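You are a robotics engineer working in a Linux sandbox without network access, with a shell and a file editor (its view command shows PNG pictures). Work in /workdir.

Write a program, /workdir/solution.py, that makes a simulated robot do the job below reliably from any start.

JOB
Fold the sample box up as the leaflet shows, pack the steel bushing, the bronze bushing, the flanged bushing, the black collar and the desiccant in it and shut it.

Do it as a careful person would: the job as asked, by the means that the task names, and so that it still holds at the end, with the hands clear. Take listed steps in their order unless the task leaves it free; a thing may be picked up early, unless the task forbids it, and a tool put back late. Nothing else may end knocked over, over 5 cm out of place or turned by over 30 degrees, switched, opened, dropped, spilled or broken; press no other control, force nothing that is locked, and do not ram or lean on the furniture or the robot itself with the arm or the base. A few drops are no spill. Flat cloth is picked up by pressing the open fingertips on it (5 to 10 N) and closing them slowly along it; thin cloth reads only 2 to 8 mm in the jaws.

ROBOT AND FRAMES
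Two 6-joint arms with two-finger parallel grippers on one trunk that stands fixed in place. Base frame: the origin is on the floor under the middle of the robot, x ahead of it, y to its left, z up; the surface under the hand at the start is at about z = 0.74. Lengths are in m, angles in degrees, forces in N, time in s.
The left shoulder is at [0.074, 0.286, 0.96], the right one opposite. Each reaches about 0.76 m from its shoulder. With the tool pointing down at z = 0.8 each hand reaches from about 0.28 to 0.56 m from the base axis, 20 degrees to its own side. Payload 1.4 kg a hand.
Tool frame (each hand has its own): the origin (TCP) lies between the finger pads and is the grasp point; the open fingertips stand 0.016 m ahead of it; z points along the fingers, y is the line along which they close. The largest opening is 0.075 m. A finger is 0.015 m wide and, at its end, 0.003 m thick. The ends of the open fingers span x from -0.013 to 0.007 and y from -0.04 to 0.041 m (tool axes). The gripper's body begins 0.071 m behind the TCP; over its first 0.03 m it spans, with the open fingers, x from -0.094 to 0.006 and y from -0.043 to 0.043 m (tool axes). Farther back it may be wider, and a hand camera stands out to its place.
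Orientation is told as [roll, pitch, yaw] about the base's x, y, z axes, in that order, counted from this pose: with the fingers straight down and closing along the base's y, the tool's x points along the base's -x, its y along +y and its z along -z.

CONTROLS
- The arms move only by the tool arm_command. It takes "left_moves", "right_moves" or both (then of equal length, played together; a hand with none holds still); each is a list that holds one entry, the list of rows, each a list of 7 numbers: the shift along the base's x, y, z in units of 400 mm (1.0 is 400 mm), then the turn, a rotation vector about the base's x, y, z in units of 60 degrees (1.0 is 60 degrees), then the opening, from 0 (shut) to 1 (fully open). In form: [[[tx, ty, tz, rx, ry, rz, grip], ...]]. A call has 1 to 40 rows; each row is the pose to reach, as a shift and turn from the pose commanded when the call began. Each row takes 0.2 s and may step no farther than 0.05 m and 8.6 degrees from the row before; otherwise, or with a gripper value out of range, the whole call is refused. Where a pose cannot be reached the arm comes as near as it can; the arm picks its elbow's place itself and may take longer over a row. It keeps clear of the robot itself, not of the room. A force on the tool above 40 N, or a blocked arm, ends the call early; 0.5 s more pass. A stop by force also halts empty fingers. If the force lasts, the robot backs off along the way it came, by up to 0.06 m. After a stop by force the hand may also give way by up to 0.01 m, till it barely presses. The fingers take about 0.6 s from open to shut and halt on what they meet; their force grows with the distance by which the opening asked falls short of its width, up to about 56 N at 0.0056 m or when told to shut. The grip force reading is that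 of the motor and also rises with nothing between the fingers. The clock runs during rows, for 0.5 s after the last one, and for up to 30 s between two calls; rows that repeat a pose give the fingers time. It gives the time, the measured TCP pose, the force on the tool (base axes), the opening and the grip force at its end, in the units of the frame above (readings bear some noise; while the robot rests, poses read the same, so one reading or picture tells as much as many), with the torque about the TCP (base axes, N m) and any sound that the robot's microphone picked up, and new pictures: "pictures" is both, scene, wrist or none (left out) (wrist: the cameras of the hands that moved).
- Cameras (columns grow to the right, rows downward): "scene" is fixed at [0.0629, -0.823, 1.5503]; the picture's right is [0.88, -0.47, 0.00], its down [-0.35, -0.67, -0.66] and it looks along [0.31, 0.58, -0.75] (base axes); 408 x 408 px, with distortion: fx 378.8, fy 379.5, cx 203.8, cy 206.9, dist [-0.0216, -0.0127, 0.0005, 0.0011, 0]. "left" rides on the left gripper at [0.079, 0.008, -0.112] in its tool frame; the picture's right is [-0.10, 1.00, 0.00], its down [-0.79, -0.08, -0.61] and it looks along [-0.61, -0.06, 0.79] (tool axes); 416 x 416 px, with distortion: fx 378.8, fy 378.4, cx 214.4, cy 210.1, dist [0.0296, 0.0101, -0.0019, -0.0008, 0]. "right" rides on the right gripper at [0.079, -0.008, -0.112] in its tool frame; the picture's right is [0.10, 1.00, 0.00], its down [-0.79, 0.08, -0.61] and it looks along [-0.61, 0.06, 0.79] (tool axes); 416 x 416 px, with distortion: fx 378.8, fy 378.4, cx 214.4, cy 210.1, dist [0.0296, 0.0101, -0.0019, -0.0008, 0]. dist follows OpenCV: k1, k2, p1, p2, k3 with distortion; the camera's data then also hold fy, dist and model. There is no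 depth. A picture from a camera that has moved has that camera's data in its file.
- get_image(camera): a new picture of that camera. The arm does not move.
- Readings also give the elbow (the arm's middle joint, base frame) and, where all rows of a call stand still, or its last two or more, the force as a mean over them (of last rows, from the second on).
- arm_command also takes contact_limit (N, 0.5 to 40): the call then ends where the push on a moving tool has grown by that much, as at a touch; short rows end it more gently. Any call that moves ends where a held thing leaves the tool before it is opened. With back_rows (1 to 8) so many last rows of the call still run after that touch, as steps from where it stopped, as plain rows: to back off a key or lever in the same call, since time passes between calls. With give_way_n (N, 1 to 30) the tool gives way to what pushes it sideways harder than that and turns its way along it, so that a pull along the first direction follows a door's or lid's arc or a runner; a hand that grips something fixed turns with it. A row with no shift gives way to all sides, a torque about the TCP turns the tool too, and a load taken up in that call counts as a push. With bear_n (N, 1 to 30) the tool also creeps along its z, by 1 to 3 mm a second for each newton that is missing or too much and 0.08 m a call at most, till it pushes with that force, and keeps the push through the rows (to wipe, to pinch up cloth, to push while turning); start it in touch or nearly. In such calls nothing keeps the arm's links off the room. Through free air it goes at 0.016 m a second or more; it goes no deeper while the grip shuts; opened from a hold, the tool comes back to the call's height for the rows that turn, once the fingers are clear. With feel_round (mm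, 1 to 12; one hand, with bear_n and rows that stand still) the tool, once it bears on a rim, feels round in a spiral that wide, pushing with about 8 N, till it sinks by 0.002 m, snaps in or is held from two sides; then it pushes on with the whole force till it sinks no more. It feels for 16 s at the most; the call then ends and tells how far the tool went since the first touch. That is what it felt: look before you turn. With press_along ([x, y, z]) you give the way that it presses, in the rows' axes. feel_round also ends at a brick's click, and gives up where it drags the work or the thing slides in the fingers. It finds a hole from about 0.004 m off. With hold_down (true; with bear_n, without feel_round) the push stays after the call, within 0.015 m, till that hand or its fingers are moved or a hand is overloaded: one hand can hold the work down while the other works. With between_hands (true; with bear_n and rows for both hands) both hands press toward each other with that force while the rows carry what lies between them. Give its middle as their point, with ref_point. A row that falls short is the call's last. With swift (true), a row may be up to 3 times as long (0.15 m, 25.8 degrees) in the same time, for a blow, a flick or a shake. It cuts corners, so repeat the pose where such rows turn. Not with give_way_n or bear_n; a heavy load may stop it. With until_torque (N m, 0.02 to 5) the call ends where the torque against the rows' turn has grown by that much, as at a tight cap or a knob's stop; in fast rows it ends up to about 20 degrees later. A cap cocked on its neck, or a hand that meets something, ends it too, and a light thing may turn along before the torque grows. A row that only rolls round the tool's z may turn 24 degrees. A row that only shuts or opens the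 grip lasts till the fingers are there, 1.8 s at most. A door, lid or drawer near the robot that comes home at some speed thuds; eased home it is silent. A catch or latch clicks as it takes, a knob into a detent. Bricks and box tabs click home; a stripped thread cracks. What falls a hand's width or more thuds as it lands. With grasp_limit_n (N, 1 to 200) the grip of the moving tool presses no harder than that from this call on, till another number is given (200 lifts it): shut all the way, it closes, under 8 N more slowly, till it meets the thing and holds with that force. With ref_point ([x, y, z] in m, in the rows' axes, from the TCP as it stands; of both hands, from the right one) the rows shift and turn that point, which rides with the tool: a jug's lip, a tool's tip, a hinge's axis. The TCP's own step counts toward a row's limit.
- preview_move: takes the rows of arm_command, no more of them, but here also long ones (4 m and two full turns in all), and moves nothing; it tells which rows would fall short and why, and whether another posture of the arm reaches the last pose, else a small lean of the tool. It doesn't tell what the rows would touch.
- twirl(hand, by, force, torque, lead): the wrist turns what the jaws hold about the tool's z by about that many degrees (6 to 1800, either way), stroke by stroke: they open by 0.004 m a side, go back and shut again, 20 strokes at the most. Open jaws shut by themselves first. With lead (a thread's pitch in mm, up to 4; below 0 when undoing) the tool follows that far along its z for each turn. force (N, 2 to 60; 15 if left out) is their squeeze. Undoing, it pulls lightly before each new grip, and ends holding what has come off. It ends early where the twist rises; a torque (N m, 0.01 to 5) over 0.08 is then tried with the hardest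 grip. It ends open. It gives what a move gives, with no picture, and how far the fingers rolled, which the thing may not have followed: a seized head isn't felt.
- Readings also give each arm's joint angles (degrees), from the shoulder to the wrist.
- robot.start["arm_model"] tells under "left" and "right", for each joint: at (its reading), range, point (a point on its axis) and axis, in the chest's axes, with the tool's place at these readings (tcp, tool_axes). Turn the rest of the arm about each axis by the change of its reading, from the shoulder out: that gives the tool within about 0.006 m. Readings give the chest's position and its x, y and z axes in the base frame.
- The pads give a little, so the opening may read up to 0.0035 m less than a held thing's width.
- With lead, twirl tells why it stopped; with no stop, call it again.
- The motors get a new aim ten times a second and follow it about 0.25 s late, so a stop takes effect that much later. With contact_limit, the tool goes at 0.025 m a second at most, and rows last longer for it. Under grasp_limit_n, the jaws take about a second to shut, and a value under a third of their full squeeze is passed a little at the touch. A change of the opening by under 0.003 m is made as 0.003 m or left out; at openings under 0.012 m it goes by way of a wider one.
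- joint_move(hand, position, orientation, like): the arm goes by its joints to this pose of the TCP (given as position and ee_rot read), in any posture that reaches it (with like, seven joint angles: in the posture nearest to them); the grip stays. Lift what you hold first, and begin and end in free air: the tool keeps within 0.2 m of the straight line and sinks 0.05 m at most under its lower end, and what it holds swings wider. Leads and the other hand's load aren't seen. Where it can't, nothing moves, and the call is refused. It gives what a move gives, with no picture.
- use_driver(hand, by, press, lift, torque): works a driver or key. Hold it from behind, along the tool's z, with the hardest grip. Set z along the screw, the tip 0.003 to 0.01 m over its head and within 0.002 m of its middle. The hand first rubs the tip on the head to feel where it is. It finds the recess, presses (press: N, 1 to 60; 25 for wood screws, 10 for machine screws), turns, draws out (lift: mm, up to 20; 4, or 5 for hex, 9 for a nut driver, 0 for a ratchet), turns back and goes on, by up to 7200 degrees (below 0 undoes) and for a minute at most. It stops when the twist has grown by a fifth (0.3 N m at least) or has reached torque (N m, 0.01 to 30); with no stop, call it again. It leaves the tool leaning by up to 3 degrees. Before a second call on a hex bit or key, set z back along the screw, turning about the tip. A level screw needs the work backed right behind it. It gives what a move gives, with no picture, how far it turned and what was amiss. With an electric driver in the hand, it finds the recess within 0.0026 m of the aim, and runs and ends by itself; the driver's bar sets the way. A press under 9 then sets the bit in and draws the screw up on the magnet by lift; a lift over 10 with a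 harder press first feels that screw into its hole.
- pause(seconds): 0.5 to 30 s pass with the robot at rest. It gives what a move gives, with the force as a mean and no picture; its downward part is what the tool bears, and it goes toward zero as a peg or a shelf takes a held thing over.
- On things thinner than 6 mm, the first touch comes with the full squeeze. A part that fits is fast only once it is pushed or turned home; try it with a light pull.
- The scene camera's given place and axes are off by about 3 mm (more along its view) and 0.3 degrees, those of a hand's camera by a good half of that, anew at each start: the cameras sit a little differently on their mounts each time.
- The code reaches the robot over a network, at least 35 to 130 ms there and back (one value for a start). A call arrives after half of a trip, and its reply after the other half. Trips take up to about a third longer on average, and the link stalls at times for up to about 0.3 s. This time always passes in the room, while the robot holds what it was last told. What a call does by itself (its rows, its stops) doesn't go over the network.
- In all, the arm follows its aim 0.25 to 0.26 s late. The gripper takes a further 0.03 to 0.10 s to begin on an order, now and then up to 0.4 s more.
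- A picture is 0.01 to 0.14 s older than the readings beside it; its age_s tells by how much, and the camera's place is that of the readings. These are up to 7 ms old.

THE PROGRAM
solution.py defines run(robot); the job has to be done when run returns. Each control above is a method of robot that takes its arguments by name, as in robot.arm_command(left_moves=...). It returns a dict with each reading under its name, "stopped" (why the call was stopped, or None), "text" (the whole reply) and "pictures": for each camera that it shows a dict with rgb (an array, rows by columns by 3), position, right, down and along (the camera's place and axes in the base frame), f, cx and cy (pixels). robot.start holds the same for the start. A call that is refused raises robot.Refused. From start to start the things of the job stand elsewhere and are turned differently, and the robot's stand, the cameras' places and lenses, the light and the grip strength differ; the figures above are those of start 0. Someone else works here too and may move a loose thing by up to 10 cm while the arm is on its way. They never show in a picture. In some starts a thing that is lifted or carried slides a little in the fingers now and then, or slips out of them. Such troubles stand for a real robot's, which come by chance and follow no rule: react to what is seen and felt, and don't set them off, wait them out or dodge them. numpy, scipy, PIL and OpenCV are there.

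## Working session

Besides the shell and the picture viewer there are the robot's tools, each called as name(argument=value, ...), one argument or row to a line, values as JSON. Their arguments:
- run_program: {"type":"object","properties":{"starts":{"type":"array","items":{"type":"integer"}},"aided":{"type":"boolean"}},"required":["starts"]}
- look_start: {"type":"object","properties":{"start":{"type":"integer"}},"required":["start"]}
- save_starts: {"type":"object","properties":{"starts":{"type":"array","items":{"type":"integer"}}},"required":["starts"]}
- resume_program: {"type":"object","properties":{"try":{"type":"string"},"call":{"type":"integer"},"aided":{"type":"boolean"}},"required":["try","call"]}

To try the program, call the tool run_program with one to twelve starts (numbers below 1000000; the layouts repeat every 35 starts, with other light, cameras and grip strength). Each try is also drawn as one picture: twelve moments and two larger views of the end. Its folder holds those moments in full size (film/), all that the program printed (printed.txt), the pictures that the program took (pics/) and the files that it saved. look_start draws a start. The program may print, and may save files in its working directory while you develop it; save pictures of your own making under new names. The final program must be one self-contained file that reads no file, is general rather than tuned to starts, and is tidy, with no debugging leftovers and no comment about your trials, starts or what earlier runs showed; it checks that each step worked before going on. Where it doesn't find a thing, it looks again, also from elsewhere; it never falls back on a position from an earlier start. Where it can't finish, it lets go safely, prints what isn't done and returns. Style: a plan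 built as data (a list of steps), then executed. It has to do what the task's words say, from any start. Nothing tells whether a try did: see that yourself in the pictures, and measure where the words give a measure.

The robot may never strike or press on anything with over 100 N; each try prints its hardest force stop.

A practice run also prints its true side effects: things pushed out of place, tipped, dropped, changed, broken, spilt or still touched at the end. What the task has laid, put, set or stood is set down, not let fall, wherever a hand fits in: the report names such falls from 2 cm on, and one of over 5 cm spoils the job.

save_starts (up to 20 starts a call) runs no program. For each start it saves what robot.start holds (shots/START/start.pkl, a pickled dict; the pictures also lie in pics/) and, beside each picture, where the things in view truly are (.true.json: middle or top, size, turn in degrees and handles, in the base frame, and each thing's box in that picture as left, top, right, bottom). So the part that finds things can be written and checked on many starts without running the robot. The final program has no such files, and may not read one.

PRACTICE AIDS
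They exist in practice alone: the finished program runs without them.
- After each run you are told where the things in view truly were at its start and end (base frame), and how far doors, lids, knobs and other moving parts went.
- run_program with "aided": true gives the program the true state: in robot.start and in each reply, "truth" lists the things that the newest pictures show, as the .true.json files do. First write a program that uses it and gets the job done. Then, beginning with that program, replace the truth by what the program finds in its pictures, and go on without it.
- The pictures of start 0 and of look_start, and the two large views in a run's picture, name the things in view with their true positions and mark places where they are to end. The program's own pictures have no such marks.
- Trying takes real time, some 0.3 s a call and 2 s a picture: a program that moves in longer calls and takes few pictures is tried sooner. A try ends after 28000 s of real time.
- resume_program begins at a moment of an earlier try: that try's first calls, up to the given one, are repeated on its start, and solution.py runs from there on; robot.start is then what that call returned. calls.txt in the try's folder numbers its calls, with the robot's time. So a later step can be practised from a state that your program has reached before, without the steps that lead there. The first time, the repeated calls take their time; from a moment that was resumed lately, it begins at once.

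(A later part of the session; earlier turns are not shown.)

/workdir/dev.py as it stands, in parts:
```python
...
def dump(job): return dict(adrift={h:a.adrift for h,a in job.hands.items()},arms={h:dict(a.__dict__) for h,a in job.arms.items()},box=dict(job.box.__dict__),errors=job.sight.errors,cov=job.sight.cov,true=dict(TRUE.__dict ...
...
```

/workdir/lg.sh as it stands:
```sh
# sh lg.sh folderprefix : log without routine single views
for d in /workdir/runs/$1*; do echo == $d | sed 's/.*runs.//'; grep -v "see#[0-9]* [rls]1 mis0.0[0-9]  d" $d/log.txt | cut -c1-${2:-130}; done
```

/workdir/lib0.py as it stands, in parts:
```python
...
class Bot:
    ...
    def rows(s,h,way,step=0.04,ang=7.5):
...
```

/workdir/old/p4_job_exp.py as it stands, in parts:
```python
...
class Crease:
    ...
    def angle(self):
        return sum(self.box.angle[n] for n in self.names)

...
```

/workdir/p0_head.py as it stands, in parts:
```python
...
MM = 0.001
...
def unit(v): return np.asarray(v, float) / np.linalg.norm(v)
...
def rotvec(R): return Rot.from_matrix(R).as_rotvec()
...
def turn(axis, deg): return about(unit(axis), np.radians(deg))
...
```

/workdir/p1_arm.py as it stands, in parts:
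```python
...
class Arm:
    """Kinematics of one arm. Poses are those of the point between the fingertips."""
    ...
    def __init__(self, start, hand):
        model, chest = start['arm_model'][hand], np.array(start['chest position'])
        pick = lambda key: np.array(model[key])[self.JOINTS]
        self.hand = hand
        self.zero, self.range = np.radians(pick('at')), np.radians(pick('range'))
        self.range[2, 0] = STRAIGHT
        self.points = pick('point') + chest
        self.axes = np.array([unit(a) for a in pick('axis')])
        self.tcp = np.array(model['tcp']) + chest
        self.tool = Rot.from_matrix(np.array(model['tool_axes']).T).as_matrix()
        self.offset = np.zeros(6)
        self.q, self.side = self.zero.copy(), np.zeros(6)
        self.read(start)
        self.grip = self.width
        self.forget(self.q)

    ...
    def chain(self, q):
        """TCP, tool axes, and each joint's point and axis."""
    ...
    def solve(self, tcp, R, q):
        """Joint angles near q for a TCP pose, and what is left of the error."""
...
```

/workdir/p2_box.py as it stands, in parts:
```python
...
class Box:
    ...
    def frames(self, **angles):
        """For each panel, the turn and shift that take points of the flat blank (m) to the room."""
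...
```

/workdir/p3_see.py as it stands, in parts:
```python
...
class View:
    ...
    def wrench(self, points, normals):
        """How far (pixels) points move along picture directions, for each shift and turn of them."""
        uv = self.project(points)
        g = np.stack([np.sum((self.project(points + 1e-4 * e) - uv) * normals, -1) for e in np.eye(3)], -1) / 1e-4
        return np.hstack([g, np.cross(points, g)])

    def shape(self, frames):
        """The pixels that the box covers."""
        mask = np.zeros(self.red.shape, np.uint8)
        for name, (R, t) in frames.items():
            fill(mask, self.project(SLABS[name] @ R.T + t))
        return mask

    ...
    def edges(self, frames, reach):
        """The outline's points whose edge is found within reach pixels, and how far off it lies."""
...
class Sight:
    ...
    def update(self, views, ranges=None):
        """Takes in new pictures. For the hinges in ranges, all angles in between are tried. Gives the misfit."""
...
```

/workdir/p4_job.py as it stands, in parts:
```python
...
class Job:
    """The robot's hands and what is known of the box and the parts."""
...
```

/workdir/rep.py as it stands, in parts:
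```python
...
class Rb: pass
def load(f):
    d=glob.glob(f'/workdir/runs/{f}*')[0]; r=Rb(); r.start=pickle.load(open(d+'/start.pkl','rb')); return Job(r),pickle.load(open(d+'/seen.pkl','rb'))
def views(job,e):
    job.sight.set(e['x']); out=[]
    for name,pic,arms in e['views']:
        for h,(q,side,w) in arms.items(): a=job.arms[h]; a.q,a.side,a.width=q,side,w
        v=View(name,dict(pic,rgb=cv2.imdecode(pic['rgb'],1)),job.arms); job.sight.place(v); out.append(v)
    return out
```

```bash
cd /workdir; cat rep.py; ls runs | tail -30; sh lg.sh 090_start4/ 2>/dev/null | head -5; head -30 runs/090_start4/log.txt
```

```text
# replay helpers: from rep import *; job,S=load('086_start8'); vs=views(job,S[106])
import pickle,glob,numpy as np,sys,time
exec(open('/workdir/solution.py').read().split('# ================================================================ DEV ONLY')[0])
np.set_printoptions(precision=2,suppress=True,linewidth=200)
class Rb: pass
def load(f):
    d=glob.glob(f'/workdir/runs/{f}*')[0]; r=Rb(); r.start=pickle.load(open(d+'/start.pkl','rb')); return Job(r),pickle.load(open(d+'/seen.pkl','rb'))
def views(job,e):
    job.sight.set(e['x']); out=[]
    for name,pic,arms in e['views']:
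        for h,(q,side,w) in arms.items(): a=job.arms[h]; a.q,a.side,a.width=q,side,w
        v=View(name,dict(pic,rgb=cv2.imdecode(pic['rgb'],1)),job.arms); job.sight.place(v); out.append(v)
    return out
072_start18
073_start18
074_start18
075_start18
076_start18
077_start18
078_start18
079_start18
080_start18
081_start3
081_start8
082_start3
082_start8
083_start8
084_start8
085_start18
085_start22
085_start8
086_start18
086_start22
086_start8
087_start18
088_start18
089_start18
090_start19
090_start2
090_start34
090_start4
090_start43
090_start7
090_start4/calls.txt
090_start4/film
090_start4/film.png
090_start4/joint.pkl
090_start4/log.txt
   1 0 find the blank call 1 
  10 1 calibrate the right hand call 9 
  51   see#0 r8 mis0.01  d27,-5,-0.2
  53 2 find the table's edge call 26 
  63 3 square the blank call 34 edge 0.288
  68   see#1 r1 mis0.00  d27,-5,-0.2
  81   see#2 s1 mis0.03  d25,-7,-0.5
  98   see#3 r2 mis0.01  d27,-6,-0.7
 100 4 calibrate the left hand call 50 
 138   see#4 l8 mis0.02  d24,3,1.4
 140 5 find the parts call 68 
 144   parts#5 l1 steel:8,10 bronz:10,9 flang:- black:- desic:-
 147   parts#6 l2 steel:8,10 bronz:10,9 flang:- black:16,8 desic:-
 151   parts#7 l3 steel:8,10 bronz:10,9 flang:14,18 black:16,8 desic:-
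 155   parts#8 l4 steel:8,10 bronz:10,9 flang:14,18 black:16,8 desic:-
 160   parts#9 l5 steel:6,15 bronz:10,9 flang:14,18 black:16,8 desic:-
 165   parts#10 l6 steel:6,15 bronz:10,9 flang:14,18 black:13,10 desic:-
 171   parts#11 l7 steel:6,15 bronz:10,9 flang:14,18 black:13,10 desic:-
 177   parts#12 l8 steel:6,15 bronz:10,9 flang:14,18 black:13,10 desic:-
 182   parts#13 l9 steel:6,15 bronz:10,9 flang:16,7 black:13,10 desic:-
 187   parts#14 l10 steel:6,15 bronz:10,9 flang:16,7 black:13,10 desic:-
 193   parts#15 l11 steel:6,15 bronz:10,9 flang:16,7 black:13,10 desic:-
 197 6 fold up the far side call 91 
 202   see#16 r1 mis0.00  d24,3,1.5
 214   see#17 s1 mis0.03  d26,3,0.4
 225   see#18 r2 mis0.01  d25,2,0.6
 237   see#19 r1 mis0.00  d26,2,0.7
 269   see#20 r2 mis0.00  d22,2,1.0 at 365,-290,2 fs=5~1/7
 279   see#21 r1 mis0.00  d26,2,0.9
 308   see#22 r2 mis0.00  d24,3,0.8 at 363,-291,3 fs=6~1/8
```

```bash
cd /workdir; cat > t30.py <<'E'
# per-view camera pose from the true box: information form
from rep import *
import os
def load2(d):
    r=Rb(); r.start=pickle.load(open(f'runs/{d}/start.pkl','rb')); return Job(r),pickle.load(open(f'runs/{d}/seen.pkl','rb'))
def percam(job,v,frames):
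    for reach in (14,8,5,3,3,2):
        names,pts,nrm,sh=v.edges(frames,reach)
        if len(sh)<30: return None
        W=v.wrench(pts,nrm)   # motion of points for twist of points
        # twist about camera
        T=np.eye(6); c=v.p; T[:3,3:]=np.array([[0,-c[2],c[1]],[c[2],0,-c[0]],[-c[1],c[0],0]])
        J=-W@T  # camera shift t and turn w about camera point
        st=np.zeros(6); P=np.diag(np.r_[[0.01]*3,[0.03]*3]**-2.)
        for sc in reach*np.array([1,.5,.3,.25]):
            w=1/(1+((sh-J@st)/sc)**2)
            H=(J.T*w)@J; st=np.linalg.solve(H+P,(J.T*w)@sh)
        v.p=v.p+st[:3]; v.R=Rot.from_rotvec(st[3:]).as_matrix()@v.R
    return H,len(sh),np.median(np.abs(sh))
out={}
for d in sys.argv[1:]:
    job,S=load2(d); rows=[]
    for k,e in enumerate(S):
        if 'true' not in e or not e['true'][3]: continue
        o,yaw,ang,seen=e['true']
        e2=dict(e,x=e['after']); vs=views(job,e2); b=job.box; o0,y0=b.origin.copy(),b.yaw
        fr=b.frames()
        if len(vs)<2 and vs[0].name!='scene': continue
        for v in vs:
            # carry the camera along with the box from estimate to truth
            b.origin,b.yaw=o,yaw; b.angle.update({n:ang[n] for n in seen})
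            Q=turn(Z,yaw-y0); v.p=o+Q@(v.p-o0); v.R=Q@v.R
            r=percam(job,v,b.frames())
            if r: rows.append(dict(k=k,name=v.name,p=v.p,R=v.R,H=r[0],n=r[1],res=r[2],q=getattr(v,'q',None),side=getattr(v,'side',None),mount=v.mount,flat=max(abs(a) for a in b.angle.values())<1.5))
    pickle.dump((rows,job.robot.start['arm_model'],job.robot.start['chest position']),open(f'v/cams_{d}.pkl','wb'))
    print(d,len(rows),np.median([r['res'] for r in rows]))
E
nproc; for s in 43 2 4 7 19 34; do python3 t30.py 090_start$s & done; wait; for s in 8 18 22; do python3 t30.py 085_start$s & done; wait
```

```text
2
090_start19 79 0.18524914234876633
090_start34 106 0.2747560888528824
090_start4 121 0.14933718740940094
090_start2 118 0.22663840651512146
090_start43 151 0.22550733387470245
090_start7 189 0.26394297182559967
085_start8 22 0.21102922782301903
085_start18 73 0.19683687388896942
085_start22 88 0.19983892142772675
```

```bash
cd /workdir; cat > t31.py <<'E'
from rep import *
RUNS=['090_start43','090_start2','090_start4','090_start7','090_start19','090_start34','085_start18','085_start22']
def data(d,hand):
    rows,_,_=pickle.load(open(f'v/cams_{d}.pkl','rb')); arm=Arm(pickle.load(open(f'runs/{d}/start.pkl','rb')),hand)
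    return arm,[r for r in rows if r['name']==hand and r['n']>60]
def grav(arm,q):
    p,R,P,A=arm.chain(q)
    pts=[(6.9,p+R@[-0.04,0,-0.10],5),(3.9,P[5],4),(2.2,P[4],3),(5,P[3],2),(10,(P[2]+P[3])/2,2),(8,P[2],1),(8,(P[1]+P[2])/2,1)]
    return np.array([sum(A[j]@np.cross(m*(c-P[j]),-Z) for m,c,l in pts if l>=j) for j in range(6)])
def lin(arm,r,x):
    q=r['q']+x[:6]
    p,R,P,A=arm.chain(q); cp=p+R@(r['mount'][0]+x[6:9]); cR=R@Rot.from_rotvec(x[9:12]).as_matrix()@r['mount'][1]
    e=np.r_[r['p']-cp,rotvec(r['R']@cR.T)]
    Jq=np.vstack([np.cross(A,cp-P).T,A.T]); Jm=np.block([[R,0*R],[0*R,R]])
    return e,Jq,Jm,P,A,cp,R
def fit(d,hand,extra,shared=None,jit=np.radians([.08,.08,.08,.15,.15,.2]),sel=lambda r:True):
    arm,rows=data(d,hand); rows=[r for r in rows if sel(r)]; x=np.zeros(12); 
    for it in range(3):
        As,bs=[],[]
        for r in rows:
            e,Jq,Jm,P,A,cp,R=lin(arm,r,x)
            C=np.linalg.inv(r['H']/1.5**2+np.eye(6)*1e2)+Jq@np.diag(jit**2)@Jq.T; L=np.linalg.cholesky(np.linalg.inv(C)).T
            F=extra(arm,r,Jq,P,A,cp,R)
            As.append(L@np.hstack([Jq,Jm,F])); bs.append(L@e)
        n=As[0].shape[1]; pri=np.r_[np.radians([3]*6),[.0025]*3,np.radians([.25]*3),[30]*(n-12)]**-2.
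        w=np.ones(len(As))
        for _ in range(4):
            Hh=sum(k*a.T@a for k,a in zip(w,As))+np.diag(pri); g=sum(k*a.T@b for k,a,b in zip(w,As,bs))-pri*np.r_[x,np.zeros(n-12)]
            s=np.linalg.solve(Hh,g); chi=np.array([np.sum((b-a@s)**2) for a,b in zip(As,bs)]); w=1/(1+chi/(3*np.median(chi)))
        x=x+s[:12]
    return x,s[12:],np.sqrt(np.diag(np.linalg.inv(Hh)))[12:],chi
D=np.pi/180
def play(arm,r,Jq,*a): return -Jq*r['side']*D
def sag(arm,r,Jq,*a): return (Jq*grav(arm,r['q'])*D)[:,1:]
def base(arm,r,Jq,P,A,cp,R):
    return np.hstack([np.vstack([np.eye(3)*MM,np.zeros((3,3))]),np.vstack([np.cross(np.eye(3)[:2],cp-P[0]).T,np.eye(3)[:,:2]])*D])
def links(arm,r,Jq,P,A,cp,R):
    return np.vstack([np.array([unit(P[2]-P[1]),unit(P[3]-P[2])]).T*MM,np.zeros((3,2))])
def sag4(arm,r,Jq,*a): return (Jq*grav(arm,r['q'])*D)[:,3:4]
def both(*fs): return lambda *a:np.hstack([f(*a) for f in fs])
if __name__=='__main__':
  for name,f in [('play sag4',both(sag4,play)),('sag',both(sag,play)),('base',both(base,sag4,play)),('links',both(links,sag4,play))]:
    print(name)
    for d in RUNS:
        x,s,sd,chi=fit(d,'right',f); print(d[4:],len(chi),'chi %.1f'%np.median(chi),np.degrees(x[:6]).round(1),(x[6:9]*1000).round(1),s.round(2))
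    print('   sd',sd.round(2))
E
python3 t31.py
```

```text
play sag4
start43 113 chi 7.6 [ 0.9 -0.7  1.2 -1.7  1.3 -2. ] [ 0.7 -0.8 -2.6] [ 0.32  0.07 -0.    0.17  0.17  0.06 -0.05]
start2 91 chi 7.9 [ 1.1 -0.1 -0.1 -0.1  2.3 -0.2] [1.6 3.1 2.8] [ 0.68  0.13 -0.    0.06  0.03  0.   -0.01]
start4 76 chi 22.5 [ 1.3 -3.4  7.3 -9.5  1.8  3.5] [-0.   0.4 -9.8] [-0.48 -0.11 -0.14  0.23  0.15  0.75 -0.  ]
start7 159 chi 7.2 [ 1.  -0.5  0.8 -1.3  2.5  0.6] [0.9 1.2 1. ] [ 0.39  0.1  -0.09  0.09  0.02  0.14 -0.01]
start19 54 chi 9.9 [-0.4 -1.3  3.  -3.9 -1.5 -1.7] [-0.  -1.3 -7.2] [-0.    0.03 -0.01  0.12  0.1   0.07 -0.  ]
start34 80 chi 18.7 [ 1.2  1.7 -3.4  3.8  2.  -3.8] [ 0.3 -0.   8.3] [ 1.49  0.41  0.12 -0.01  0.13  0.13  0.15]
start18 48 chi 9.3 [-1.   0.5 -0.4  0.9 -1.2  3. ] [ 0.3  0.2 -0. ] [ 0.73  0.26  0.06  0.01  0.05 -0.13  0.11]
start22 62 chi 11.0 [ 0.1  1.5 -2.8  3.1  1.3 -0.3] [ 0.6 -0.9  4.7] [ 1.19  0.31  0.13 -0.03  0.04 -0.03  0.19]
   sd [0.16 0.03 0.02 0.03 0.04 0.04 0.04]
sag
start43 113 chi 7.3 [ 0.9 -2.   0.7 -1.2  1.3 -2. ] [ 1.2 -0.7  0.4] [ 0.1   0.05  0.65  1.12 12.89  0.05  0.05  0.09  0.15  0.   -0.05]
start2 91 chi 7.2 [ 1.2 -0.5 -0.1 -0.1  2.4 -0.2] [1.5 3.  2.4] [  0.04   0.02   0.55  -2.01 -12.34   0.1    0.04   0.03   0.02   0.12  -0.02]
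start4 76 chi 17.9 [ 1.6 -6.6  3.6 -7.5  2.   3.8] [-0.2  0.1 -2.4] [ 0.26  0.55  0.23  3.46 12.42 -0.14 -0.07  0.11  0.19  0.43 -0.  ]
start7 159 chi 5.4 [ 1.  -2.1  0.6 -0.5  2.4  0.6] [1.8 1.1 5.1] [ 0.12 -0.04  1.02  1.27 13.29  0.09  0.    0.02  0.05  0.14 -0.  ]
start19 54 chi 9.8 [-0.4 -3.   2.3 -3.  -1.5 -1.7] [ 1.  -1.2 -3. ] [ 0.14  0.07  0.73  1.04  0.55 -0.01  0.03  0.03  0.07  0.05 -0.01]
start34 80 chi 15.1 [ 1.2  2.6 -3.6  3.2  2.  -3.8] [-0.5  0.1  4.3] [-0.07  0.12  0.82 -3.77 36.14  0.39  0.07  0.01  0.1   0.32  0.12]
start18 48 chi 9.5 [-1.   1.1 -1.8  0.6 -1.3  3. ] [-0.2  0.3 -2. ] [-0.04  0.31  0.2  -0.91 19.94  0.26  0.01 -0.02  0.06 -0.08  0.11]
start22 62 chi 9.7 [ 0.1  2.4 -4.5  2.5  1.3 -0.4] [-0.  -0.8  1.6] [-0.08  0.4   0.4  -0.58 18.14  0.32  0.06 -0.03  0.06 -0.    0.19]
   sd [ 0.02  0.11  0.22  0.43 27.34  0.03  0.03  0.03  0.04  0.04  0.05]
base
start43 113 chi 4.8 [ 0.5  0.9 -0.3 -1.2  1.5 -2.5] [-1.  -1.2 -0.5] [-5.59  3.33  0.94  0.27 -0.77  0.72  0.18  0.02  0.07  0.09  0.11  0.01]
start2 91 chi 4.6 [ 0.6  1.1 -0.1 -0.3  2.5 -0.7] [0.1 2.3 2.3] [-0.54  4.38 -0.36  0.27 -1.24  0.62  0.16  0.03  0.04  0.07  0.14  0.07]
start4 76 chi 3.4 [ 0.3  0.4 -0.4 -5.1  1.8  2.5] [-3.3  0.1  0.6] [-24.1    1.27  -2.01   0.19  -0.52   0.72   0.16  -0.01   0.08   0.05   0.15   0.1 ]
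start7 159 chi 3.9 [ 0.8  0.9 -0.4 -1.   2.6  0.3] [0.1 0.8 4.1] [-4.51  1.65  2.39  0.33 -0.76  0.69  0.16  0.02  0.04  0.08  0.24  0.08]
start19 54 chi 4.5 [-0.3  0.5  0.4 -2.4 -1.5 -1.6] [-1.  -1.6 -3.5] [-7.66 -1.79 -1.05  0.16 -0.71  0.48  0.16  0.03  0.04  0.11  0.16  0.08]
start34 80 chi 4.6 [ 0.7  0.6 -0.1  2.3  2.  -4.2] [ 0.6 -0.6  1. ] [11.16  4.14 -2.1   0.   -0.57  0.58  0.19  0.06  0.04  0.05  0.14  0.07]
start18 48 chi 3.5 [-0.2  1.2  0.5  0.6 -1.2  3.8] [-0.4  1.2 -1.6] [ 4.71 -4.37 -0.37  0.15 -1.18  0.35  0.18  0.08  0.04  0.09  0.15  0.08]
start22 62 chi 4.3 [ 0.3  0.5  0.7  1.4  1.2 -0.1] [ 0.  -0.7 -1.8] [10.59  0.98 -2.12 -0.07 -0.69  0.36  0.17  0.06  0.01  0.07  0.11  0.13]
   sd [0.48 0.54 1.61 0.05 0.12 0.16 0.03 0.03 0.03 0.04 0.04 0.04]
links
start43 113 chi 6.6 [ 0.9  0.1 -0.2 -1.2  1.3 -2. ] [ 1.2 -0.7 -1.2] [-1.24 -4.8   0.5   0.05  0.04  0.04  0.11  0.07 -0.04]
start2 91 chi 7.2 [ 1.2  0.2 -0.6  0.1  2.3 -0.2] [2.1 3.  5. ] [ 1.22 -2.36  0.86  0.11  0.04  0.03 -0.02  0.03 -0.01]
start4 76 chi 13.5 [ 1.4 -0.5  1.7 -6.7  1.8  3.6] [ 2.   1.  -2.6] [ -6.51 -17.67   0.39  -0.18  -0.06  -0.07   0.13   0.68   0.07]
start7 159 chi 4.7 [ 1.   0.5 -0.9 -0.8  2.4  0.5] [1.2 0.9 1.2] [-2.05 -4.9   0.7   0.11  0.03  0.01  0.06  0.18  0.01]
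start19 54 chi 8.3 [-0.4 -0.2  1.2 -3.2 -1.6 -1.8] [ 0.9 -1.4 -6. ] [-2.3  -5.74  0.28  0.03  0.   -0.03  0.04  0.11  0.04]
start34 80 chi 15.8 [ 1.2  0.7 -1.7  3.2  2.1 -3.8] [-0.   0.1  9.9] [4.65 4.05 1.24 0.38 0.08 0.1  0.14 0.15 0.12]
start18 48 chi 9.5 [-1.   0.2  0.   0.8 -1.2  3. ] [ 0.1  0.2 -0.5] [ 0.36  1.55  0.64  0.26  0.03  0.02  0.06 -0.14  0.11]
start22 62 chi 10.6 [ 0.2  0.5 -0.8  2.3  1.3 -0.3] [ 0.  -0.9  4.5] [ 3.91  4.95  0.59  0.29  0.11  0.03  0.11 -0.04  0.17]
   sd [0.64 0.61 0.17 0.03 0.02 0.03 0.04 0.04 0.04]
```

```bash
cd /workdir; cat > t32.py <<'E'
from t31 import *
def shift(arm,r,Jq,*a): return np.vstack([np.eye(3)*MM,np.zeros((3,3))])
def joint(runs,per,shared,psd,jit=np.radians([.08,.08,.08,.15,.15,.2])):
    sets=[(d,h,*data(d,h)) for d in runs for h in ('right','left')]; sets=[s for s in sets if len(s[3])>5]
    X_=[np.zeros(12) for s in sets]
    for it in range(3):
        blocks=[]
        for (d,h,arm,rows),x in zip(sets,X_):
            for r in rows:
                e,Jq,Jm,P,A,cp,R=lin(arm,r,x)
                C=np.linalg.inv(r['H']/1.5**2+np.eye(6)*1e2)+Jq@np.diag(jit**2)@Jq.T; L=np.linalg.cholesky(np.linalg.inv(C)).T
                blocks.append((sets.index((d,h,arm,rows)) if 0 else [id(s[2]) for s in sets].index(id(arm)),L@np.hstack([Jq,Jm,per(arm,r,Jq,P,A,cp,R)]),L@shared(arm,r,Jq,P,A,cp,R),L@e))
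        m=blocks[0][1].shape[1]; ns=blocks[0][2].shape[1]; N=m*len(sets)+ns
        pri=np.r_[np.tile(np.r_[np.radians([3]*6),[.0025]*3,np.radians([.25]*3),psd],len(sets)),[10]*ns]**-2.
        x0=np.r_[np.concatenate([np.r_[x,np.zeros(m-12)] for x in X_]),np.zeros(ns)]
        A=np.zeros((len(blocks),6,N)); b=np.array([k[3] for k in blocks])
        for i,(k,a,s,_) in enumerate(blocks): A[i,:,m*k:m*k+m]=a; A[i,:,N-ns:]=s
        w=np.ones(len(A))
        for _ in range(4):
            Aw=(A*np.sqrt(w)[:,None,None]).reshape(-1,N); H=Aw.T@Aw+np.diag(pri); s=np.linalg.solve(H,Aw.T@(b*np.sqrt(w)[:,None]).ravel()-pri*x0)
            chi=((b-A@s)**2).sum(1); w=1/(1+chi/(3*np.median(chi)))
        S=(x0+s)[:N-ns].reshape(-1,m); X_=[v[:12] for v in S]
    return sets,S,s[N-ns:],np.sqrt(np.diag(np.linalg.inv(H)))[N-ns:],chi
if __name__=='__main__':
  for name,f in [('sag4 play',both(sag4,play)),('sag play',both(lambda *a:sag(*a)[:,:4],play)),('sag play links',both(lambda *a:sag(*a)[:,:4],play,links))]:
    sets,S,s,sd,chi=joint(RUNS,shift,f,[30,30,30]); print(name,'chi %.2f'%np.median(chi),s.round(2),sd.round(2))
    if name=='sag play':
      for (d,h,arm,rows),x in zip(sets,S):
        q=np.radians([0,19.7,87.8,72.2,89.3,0]); e=(arm.chain(q+x[:6])[0]-arm.chain(q)[0])*1000
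        print(d[4:],h[0],len(rows),np.degrees(x[:6]).round(1),(x[6:9]*1000).round(1),x[12:].round(1),'home',(-e).round(1))
      pickle.dump([(d,h,x) for (d,h,_,_),x in zip(sets,S)],open('v/fits.pkl','wb'))
E
python3 t32.py
```

```text
sag4 play chi 5.61 [0.57 0.15 0.02 0.06 0.05 0.09 0.05] [0.05 0.01 0.01 0.01 0.01 0.01 0.01]
sag play chi 5.18 [ 0.07  0.03  0.57 -0.45  0.14  0.05  0.03  0.08  0.11  0.05] [0.01 0.03 0.06 0.15 0.01 0.01 0.01 0.01 0.01 0.01]
start43 r 113 [ 0.5 -1.1 -0.1 -1.   1.4 -2.4] [-0.3 -1.3 -1.2] [-3.8  2.9 -1.2] home [-4.9  3.1 -5.3]
start43 l 8 [ 0.3 -1.4 -0.6 -2.9  0.9  3.2] [-3.  -0.4 -1.2] [-15.8   7.   -7. ] home [-15.    1.3  -8.2]
start2 r 91 [ 0.7 -1.3  0.2 -0.1  2.4 -0.6] [1.5 1.9 1.9] [ 1.7  4.  -1.8] home [ 0.3  3.7 -6.1]
start2 l 8 [ 0.2 -1.7  1.8  0.   1.9 -0.8] [ 2.4  1.4 -1. ] [ 6.9 -2.6  0.2] home [ 7.8 -5.2 -2.3]
start4 r 76 [ 0.3 -1.2 -0.6 -4.7  1.7  2.4] [-3.3 -0.1 -0.4] [-23.3   1.4  -5.2] home [-22.9   1.1  -6.5]
start4 l 7 [ 0.2 -1.8  0.5  0.1  1.4  2.9] [-1.  -0.1 -0.1] [ 0.1  1.  -5.6] home [ 2.3 -0.9 -7.4]
start7 r 159 [ 0.8 -1.1 -0.4 -0.6  2.5  0.4] [0.1 0.7 1.5] [-3.   1.4 -2.1] home [-4.4  2.2 -6.7]
start7 l 8 [ 0.  -1.8  1.3  0.4  1.2 -1.8] [ 2.5  0.  -2.1] [ 6.4 -3.9 -1.9] home [ 7.3 -4.6 -4.7]
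start19 r 54 [-0.3 -1.4  0.4 -2.1 -1.6 -1.7] [-0.5 -1.6 -4.7] [-6.3 -1.9 -4.1] home [-7.3 -1.5 -4.6]
start19 l 7 [-0.5 -0.5  0.2  0.9 -0.5  0.4] [ 1.2 -1.6 -3. ] [ 2.8  0.3 -1. ] home [ 4.4 -1.  -2.5]
start34 r 80 [ 0.8 -1.1 -0.1  2.8  2.  -4.2] [ 1.1 -0.5  0.2] [12.5  4.  -5.8] home [10.7  4.9 -8.7]
start34 l 8 [ 0.3 -1.6  0.9 -0.2  1.9  1.1] [ 2.7  0.8 -1.4] [ 2.9 -2.  -0.2] home [ 2.8 -3.1 -4.6]
start18 r 48 [-0.2 -1.1  0.6  0.8 -1.2  3.8] [ 0.8  1.  -0.5] [ 6.5 -4.3 -0.5] home [ 5.8 -5.4 -3.9]
start18 l 7 [-0.2 -1.3  0.2 -0.7  0.3  1.1] [ 0.2 -0.1 -0.8] [-4.2  0.6 -1.8] home [-2.  -0.9 -5.2]
start22 r 62 [ 0.3 -1.4  0.4  2.1  1.3 -0.1] [ 0.7 -0.4 -2.5] [12.   1.2 -6.2] home [10.3  2.1 -7.5]
start22 l 7 [-0.2 -1.4  1.   0.4  0.  -1. ] [0.5 0.  0.9] [ 5.1 -2.4 -1.3] home [ 5.7 -1.7 -3.7]
sag play links chi 4.96 [ 0.05 -0.08  0.58 -0.48  0.14  0.05  0.02  0.06  0.1   0.05  0.54 -3.11] [0.01 0.04 0.06 0.15 0.01 0.01 0.01 0.01 0.01 0.01 0.26 0.34]
```

```bash
cd /workdir; cat > t33.py <<'E'
from t32 import *
import t31,t32
for name,f in [('sag4 play',both(sag4,play)),('sag play',both(lambda *a:sag(*a)[:,:4],play))]:
    sets,S,s,sd,chi=joint(RUNS,shift,f,[30,30,30]); print(name,'chi %.2f'%np.median(chi),s.round(2))
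    R_=[]
    for (d,h,arm,rows),x in zip(sets,S):
        q=arm.zero; g=grav(arm,q); dq=x[:6].copy()
        e=(arm.chain(q+dq)[0]-arm.chain(q)[0])*1000
        if name=='sag4 play': dq[3]+=s[0]*D*g[3]
        else: dq[1:5]+=s[:4]*D*g[1:5]
        e2=(arm.chain(q+dq)[0]-arm.chain(q)[0])*1000
        print(d[4:],h[0],np.degrees(q).round(0),np.degrees(x[:6]).round(1),(x[12:]+e).round(1),(x[12:]+e2).round(1)); R_.append(np.r_[np.degrees(x[:6]),x[12:]+e,x[12:]+e2,x[6:9]*1000,np.degrees(x[9:12])])
    R_=np.array(R_); print('mean',R_.mean(0).round(1)); print('sd  ',R_.std(0).round(1)); print(g)
E
python3 t33.py
```

```text
sag4 play chi 5.61 [0.57 0.15 0.02 0.06 0.05 0.09 0.05]
start43 r [10.  5. 90. 84. 89. 10.] [ 0.5  0.1  0.3 -1.7  1.4 -2.4] [1.9 0.4 0.9] [1.7 0.3 0.9]
start43 l [34. 22. 84. 73. 90. 34.] [ 0.2  0.2 -0.1 -3.7  0.9  3.1] [-2.8 -2.6 -4.8] [-3.  -2.5 -4.8]
start2 r [32. 16. 92. 71. 90. 31.] [ 0.7 -0.1  0.6 -0.7  2.4 -0.6] [3.1 0.7 0.4] [3.  0.6 0.5]
start2 l [27.  8. 94. 78. 90. 26.] [ 0.2 -0.1  1.9 -0.5  1.9 -0.8] [ 2.5  5.9 -3.3] [ 2.3  5.9 -3.3]
start4 r [18. 16. 93. 72. 89. 17.] [ 0.3 -0.1 -0.3 -5.3  1.6  2.4] [-0.5  7.2 -2.8] [-0.6  7.1 -2.8]
start4 l [-30.   5.  97.  78.  90. -29.] [ 0.2 -0.2  0.6 -0.3  1.5  3. ] [-3.4  1.9 -3.3] [-3.5  1.8 -3.2]
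start7 r [33. 19. 89. 72. 89. 33.] [ 0.8  0.2  0.1 -1.4  2.4  0.3] [1.9 2.6 1.5] [1.8 2.5 1.5]
start7 l [-41.   4. 102.  74.  91. -41.] [ 0.1 -0.2  1.5 -0.1  1.2 -1.7] [-0.6 -3.1 -2.3] [-0.7 -3.2 -2.3]
start19 r [12.  8. 92. 80. 90. 12.] [-0.3 -0.2  0.7 -2.7 -1.6 -1.7] [ 0.6  1.4 -3.1] [ 0.4  1.4 -3. ]
start19 l [-27.   6.  94.  80.  91. -26.] [-0.5  1.   0.6  0.1 -0.5  0.3] [-0.8  0.7 -3.3] [-0.9  0.7 -3.3]
start34 r [18. 15. 94. 71. 89. 17.] [ 0.8  0.   0.3  2.1  2.  -4.2] [ 2.9 -4.2 -0.7] [ 2.8 -4.3 -0.7]
start34 l [36. 25. 81. 74. 90. 36.] [ 0.4 -0.1  1.2 -0.8  2.   1.1] [ 3.   2.1 -2.3] [ 2.9  2.3 -2.3]
start18 r [49. 26. 79. 75. 90. 48.] [-0.2  0.1  1.   0.2 -1.2  3.8] [ 1.  -3.9 -0.1] [ 0.9 -4.  -0.1]
start18 l [ 5. 19. 88. 72. 91.  5.] [-0.1  0.2  0.5 -1.1  0.4  1.1] [-1.9  2.1 -2.6] [-2.1  2.1 -2.6]
start22 r [21. 20. 87. 72. 89. 20.] [ 0.4 -0.3  0.9  1.3  1.3 -0.1] [ 3.3 -4.2 -2.6] [ 3.1 -4.3 -2.5]
start22 l [-32.   6.  93.  81.  91. -31.] [-0.2  0.1  1.4 -0.3  0.1 -1. ] [-0.1 -2.5 -2.5] [-0.3 -2.6 -2.5]
mean [ 0.2  0.   0.7 -0.9  1.   0.2  0.6  0.3 -1.9  0.5  0.2 -1.9  0.4  0.  -0.2 -0.1 -0.1 -0. ]
sd   [0.4 0.3 0.6 1.8 1.2 2.1 2.1 3.4 1.7 2.1 3.4 1.7 1.7 1.1 2.1 0.1 0.2 0. ]
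[ 0.    6.98  5.85  0.06 -0.02  0.  ]
sag play chi 5.18 [ 0.07  0.03  0.57 -0.45  0.14  0.05  0.03  0.08  0.11  0.05]
start43 r [10.  5. 90. 84. 89. 10.] [ 0.5 -1.1 -0.1 -1.   1.4 -2.4] [-0.  -0.1  2.7] [-0.4 -0.1 -0.1]
start43 l [34. 22. 84. 73. 90. 34.] [ 0.3 -1.4 -0.6 -2.9  0.9  3.2] [-3.  -3.   1.8] [-4.  -2.4 -3.3]
start2 r [32. 16. 92. 71. 90. 31.] [ 0.7 -1.3  0.2 -0.1  2.4 -0.6] [3.  0.3 3.3] [ 2.1 -0.3 -0.8]
start2 l [27.  8. 94. 78. 90. 26.] [ 0.2 -1.7  1.8  0.   1.9 -0.8] [1.8 5.9 0.4] [ 1.1  6.2 -2.6]
start4 r [18. 16. 93. 72. 89. 17.] [ 0.3 -1.2 -0.6 -4.7  1.7  2.4] [-0.7  7.2  0.4] [-1.7  6.9 -3.8]
start4 l [-30.   5.  97.  78.  90. -29.] [ 0.2 -1.8  0.5  0.1  1.4  2.9] [-4.3  0.   0.4] [-4.9 -0.3 -2.4]
start7 r [33. 19. 89. 72. 89. 33.] [ 0.8 -1.1 -0.4 -0.6  2.5  0.4] [1.7 2.  3.8] [ 0.8  1.3 -0.7]
start7 l [-41.   4. 102.  74.  91. -41.] [ 0.  -1.8  1.3  0.4  1.2 -1.8] [-1.5 -5.2  1.4] [-2.2 -5.8 -1.4]
start19 r [12.  8. 92. 80. 90. 12.] [-0.3 -1.4  0.4 -2.1 -1.6 -1.7] [-0.7  1.2 -0.5] [-1.3  1.  -3.7]
start19 l [-27.   6.  94.  80.  91. -26.] [-0.5 -0.5  0.2  0.9 -0.5  0.4] [-1.8 -1.5  0.7] [-2.3 -1.7 -2.1]
start34 r [18. 15. 94. 71. 89. 17.] [ 0.8 -1.1 -0.1  2.8  2.  -4.2] [ 2.8 -4.5  2.1] [ 1.7 -4.8 -1.7]
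start34 l [36. 25. 81. 74. 90. 36.] [ 0.3 -1.6  0.9 -0.2  1.9  1.1] [2.9 1.9 4.4] [ 1.9  2.6 -0.8]
start18 r [49. 26. 79. 75. 90. 48.] [-0.2 -1.1  0.6  0.8 -1.2  3.8] [ 1.  -4.2  4.4] [ 0.3 -5.1 -0.9]
start18 l [ 5. 19. 88. 72. 91.  5.] [-0.2 -1.3  0.2 -0.7  0.3  1.1] [-2.   1.4  3.3] [-3.2  1.5 -1. ]
start22 r [21. 20. 87. 72. 89. 20.] [ 0.3 -1.4  0.4  2.1  1.3 -0.1] [ 3.  -4.5  1. ] [ 1.9 -4.8 -3.3]
start22 l [-32.   6.  93.  81.  91. -31.] [-0.2 -1.4  1.   0.4  0.  -1. ] [-0.7 -4.3  1. ] [-1.2 -4.6 -1.9]
mean [ 0.2 -1.3  0.3 -0.3  1.   0.2  0.1 -0.5  1.9 -0.7 -0.6 -1.9  0.3 -0.  -0.9 -0.1 -0.  -0. ]
sd   [0.4 0.3 0.6 1.7 1.2 2.1 2.2 3.6 1.5 2.2 3.8 1.1 1.7 1.  1.6 0.1 0.2 0. ]
[ 0.    6.98  5.85  0.06 -0.02  0.  ]
```

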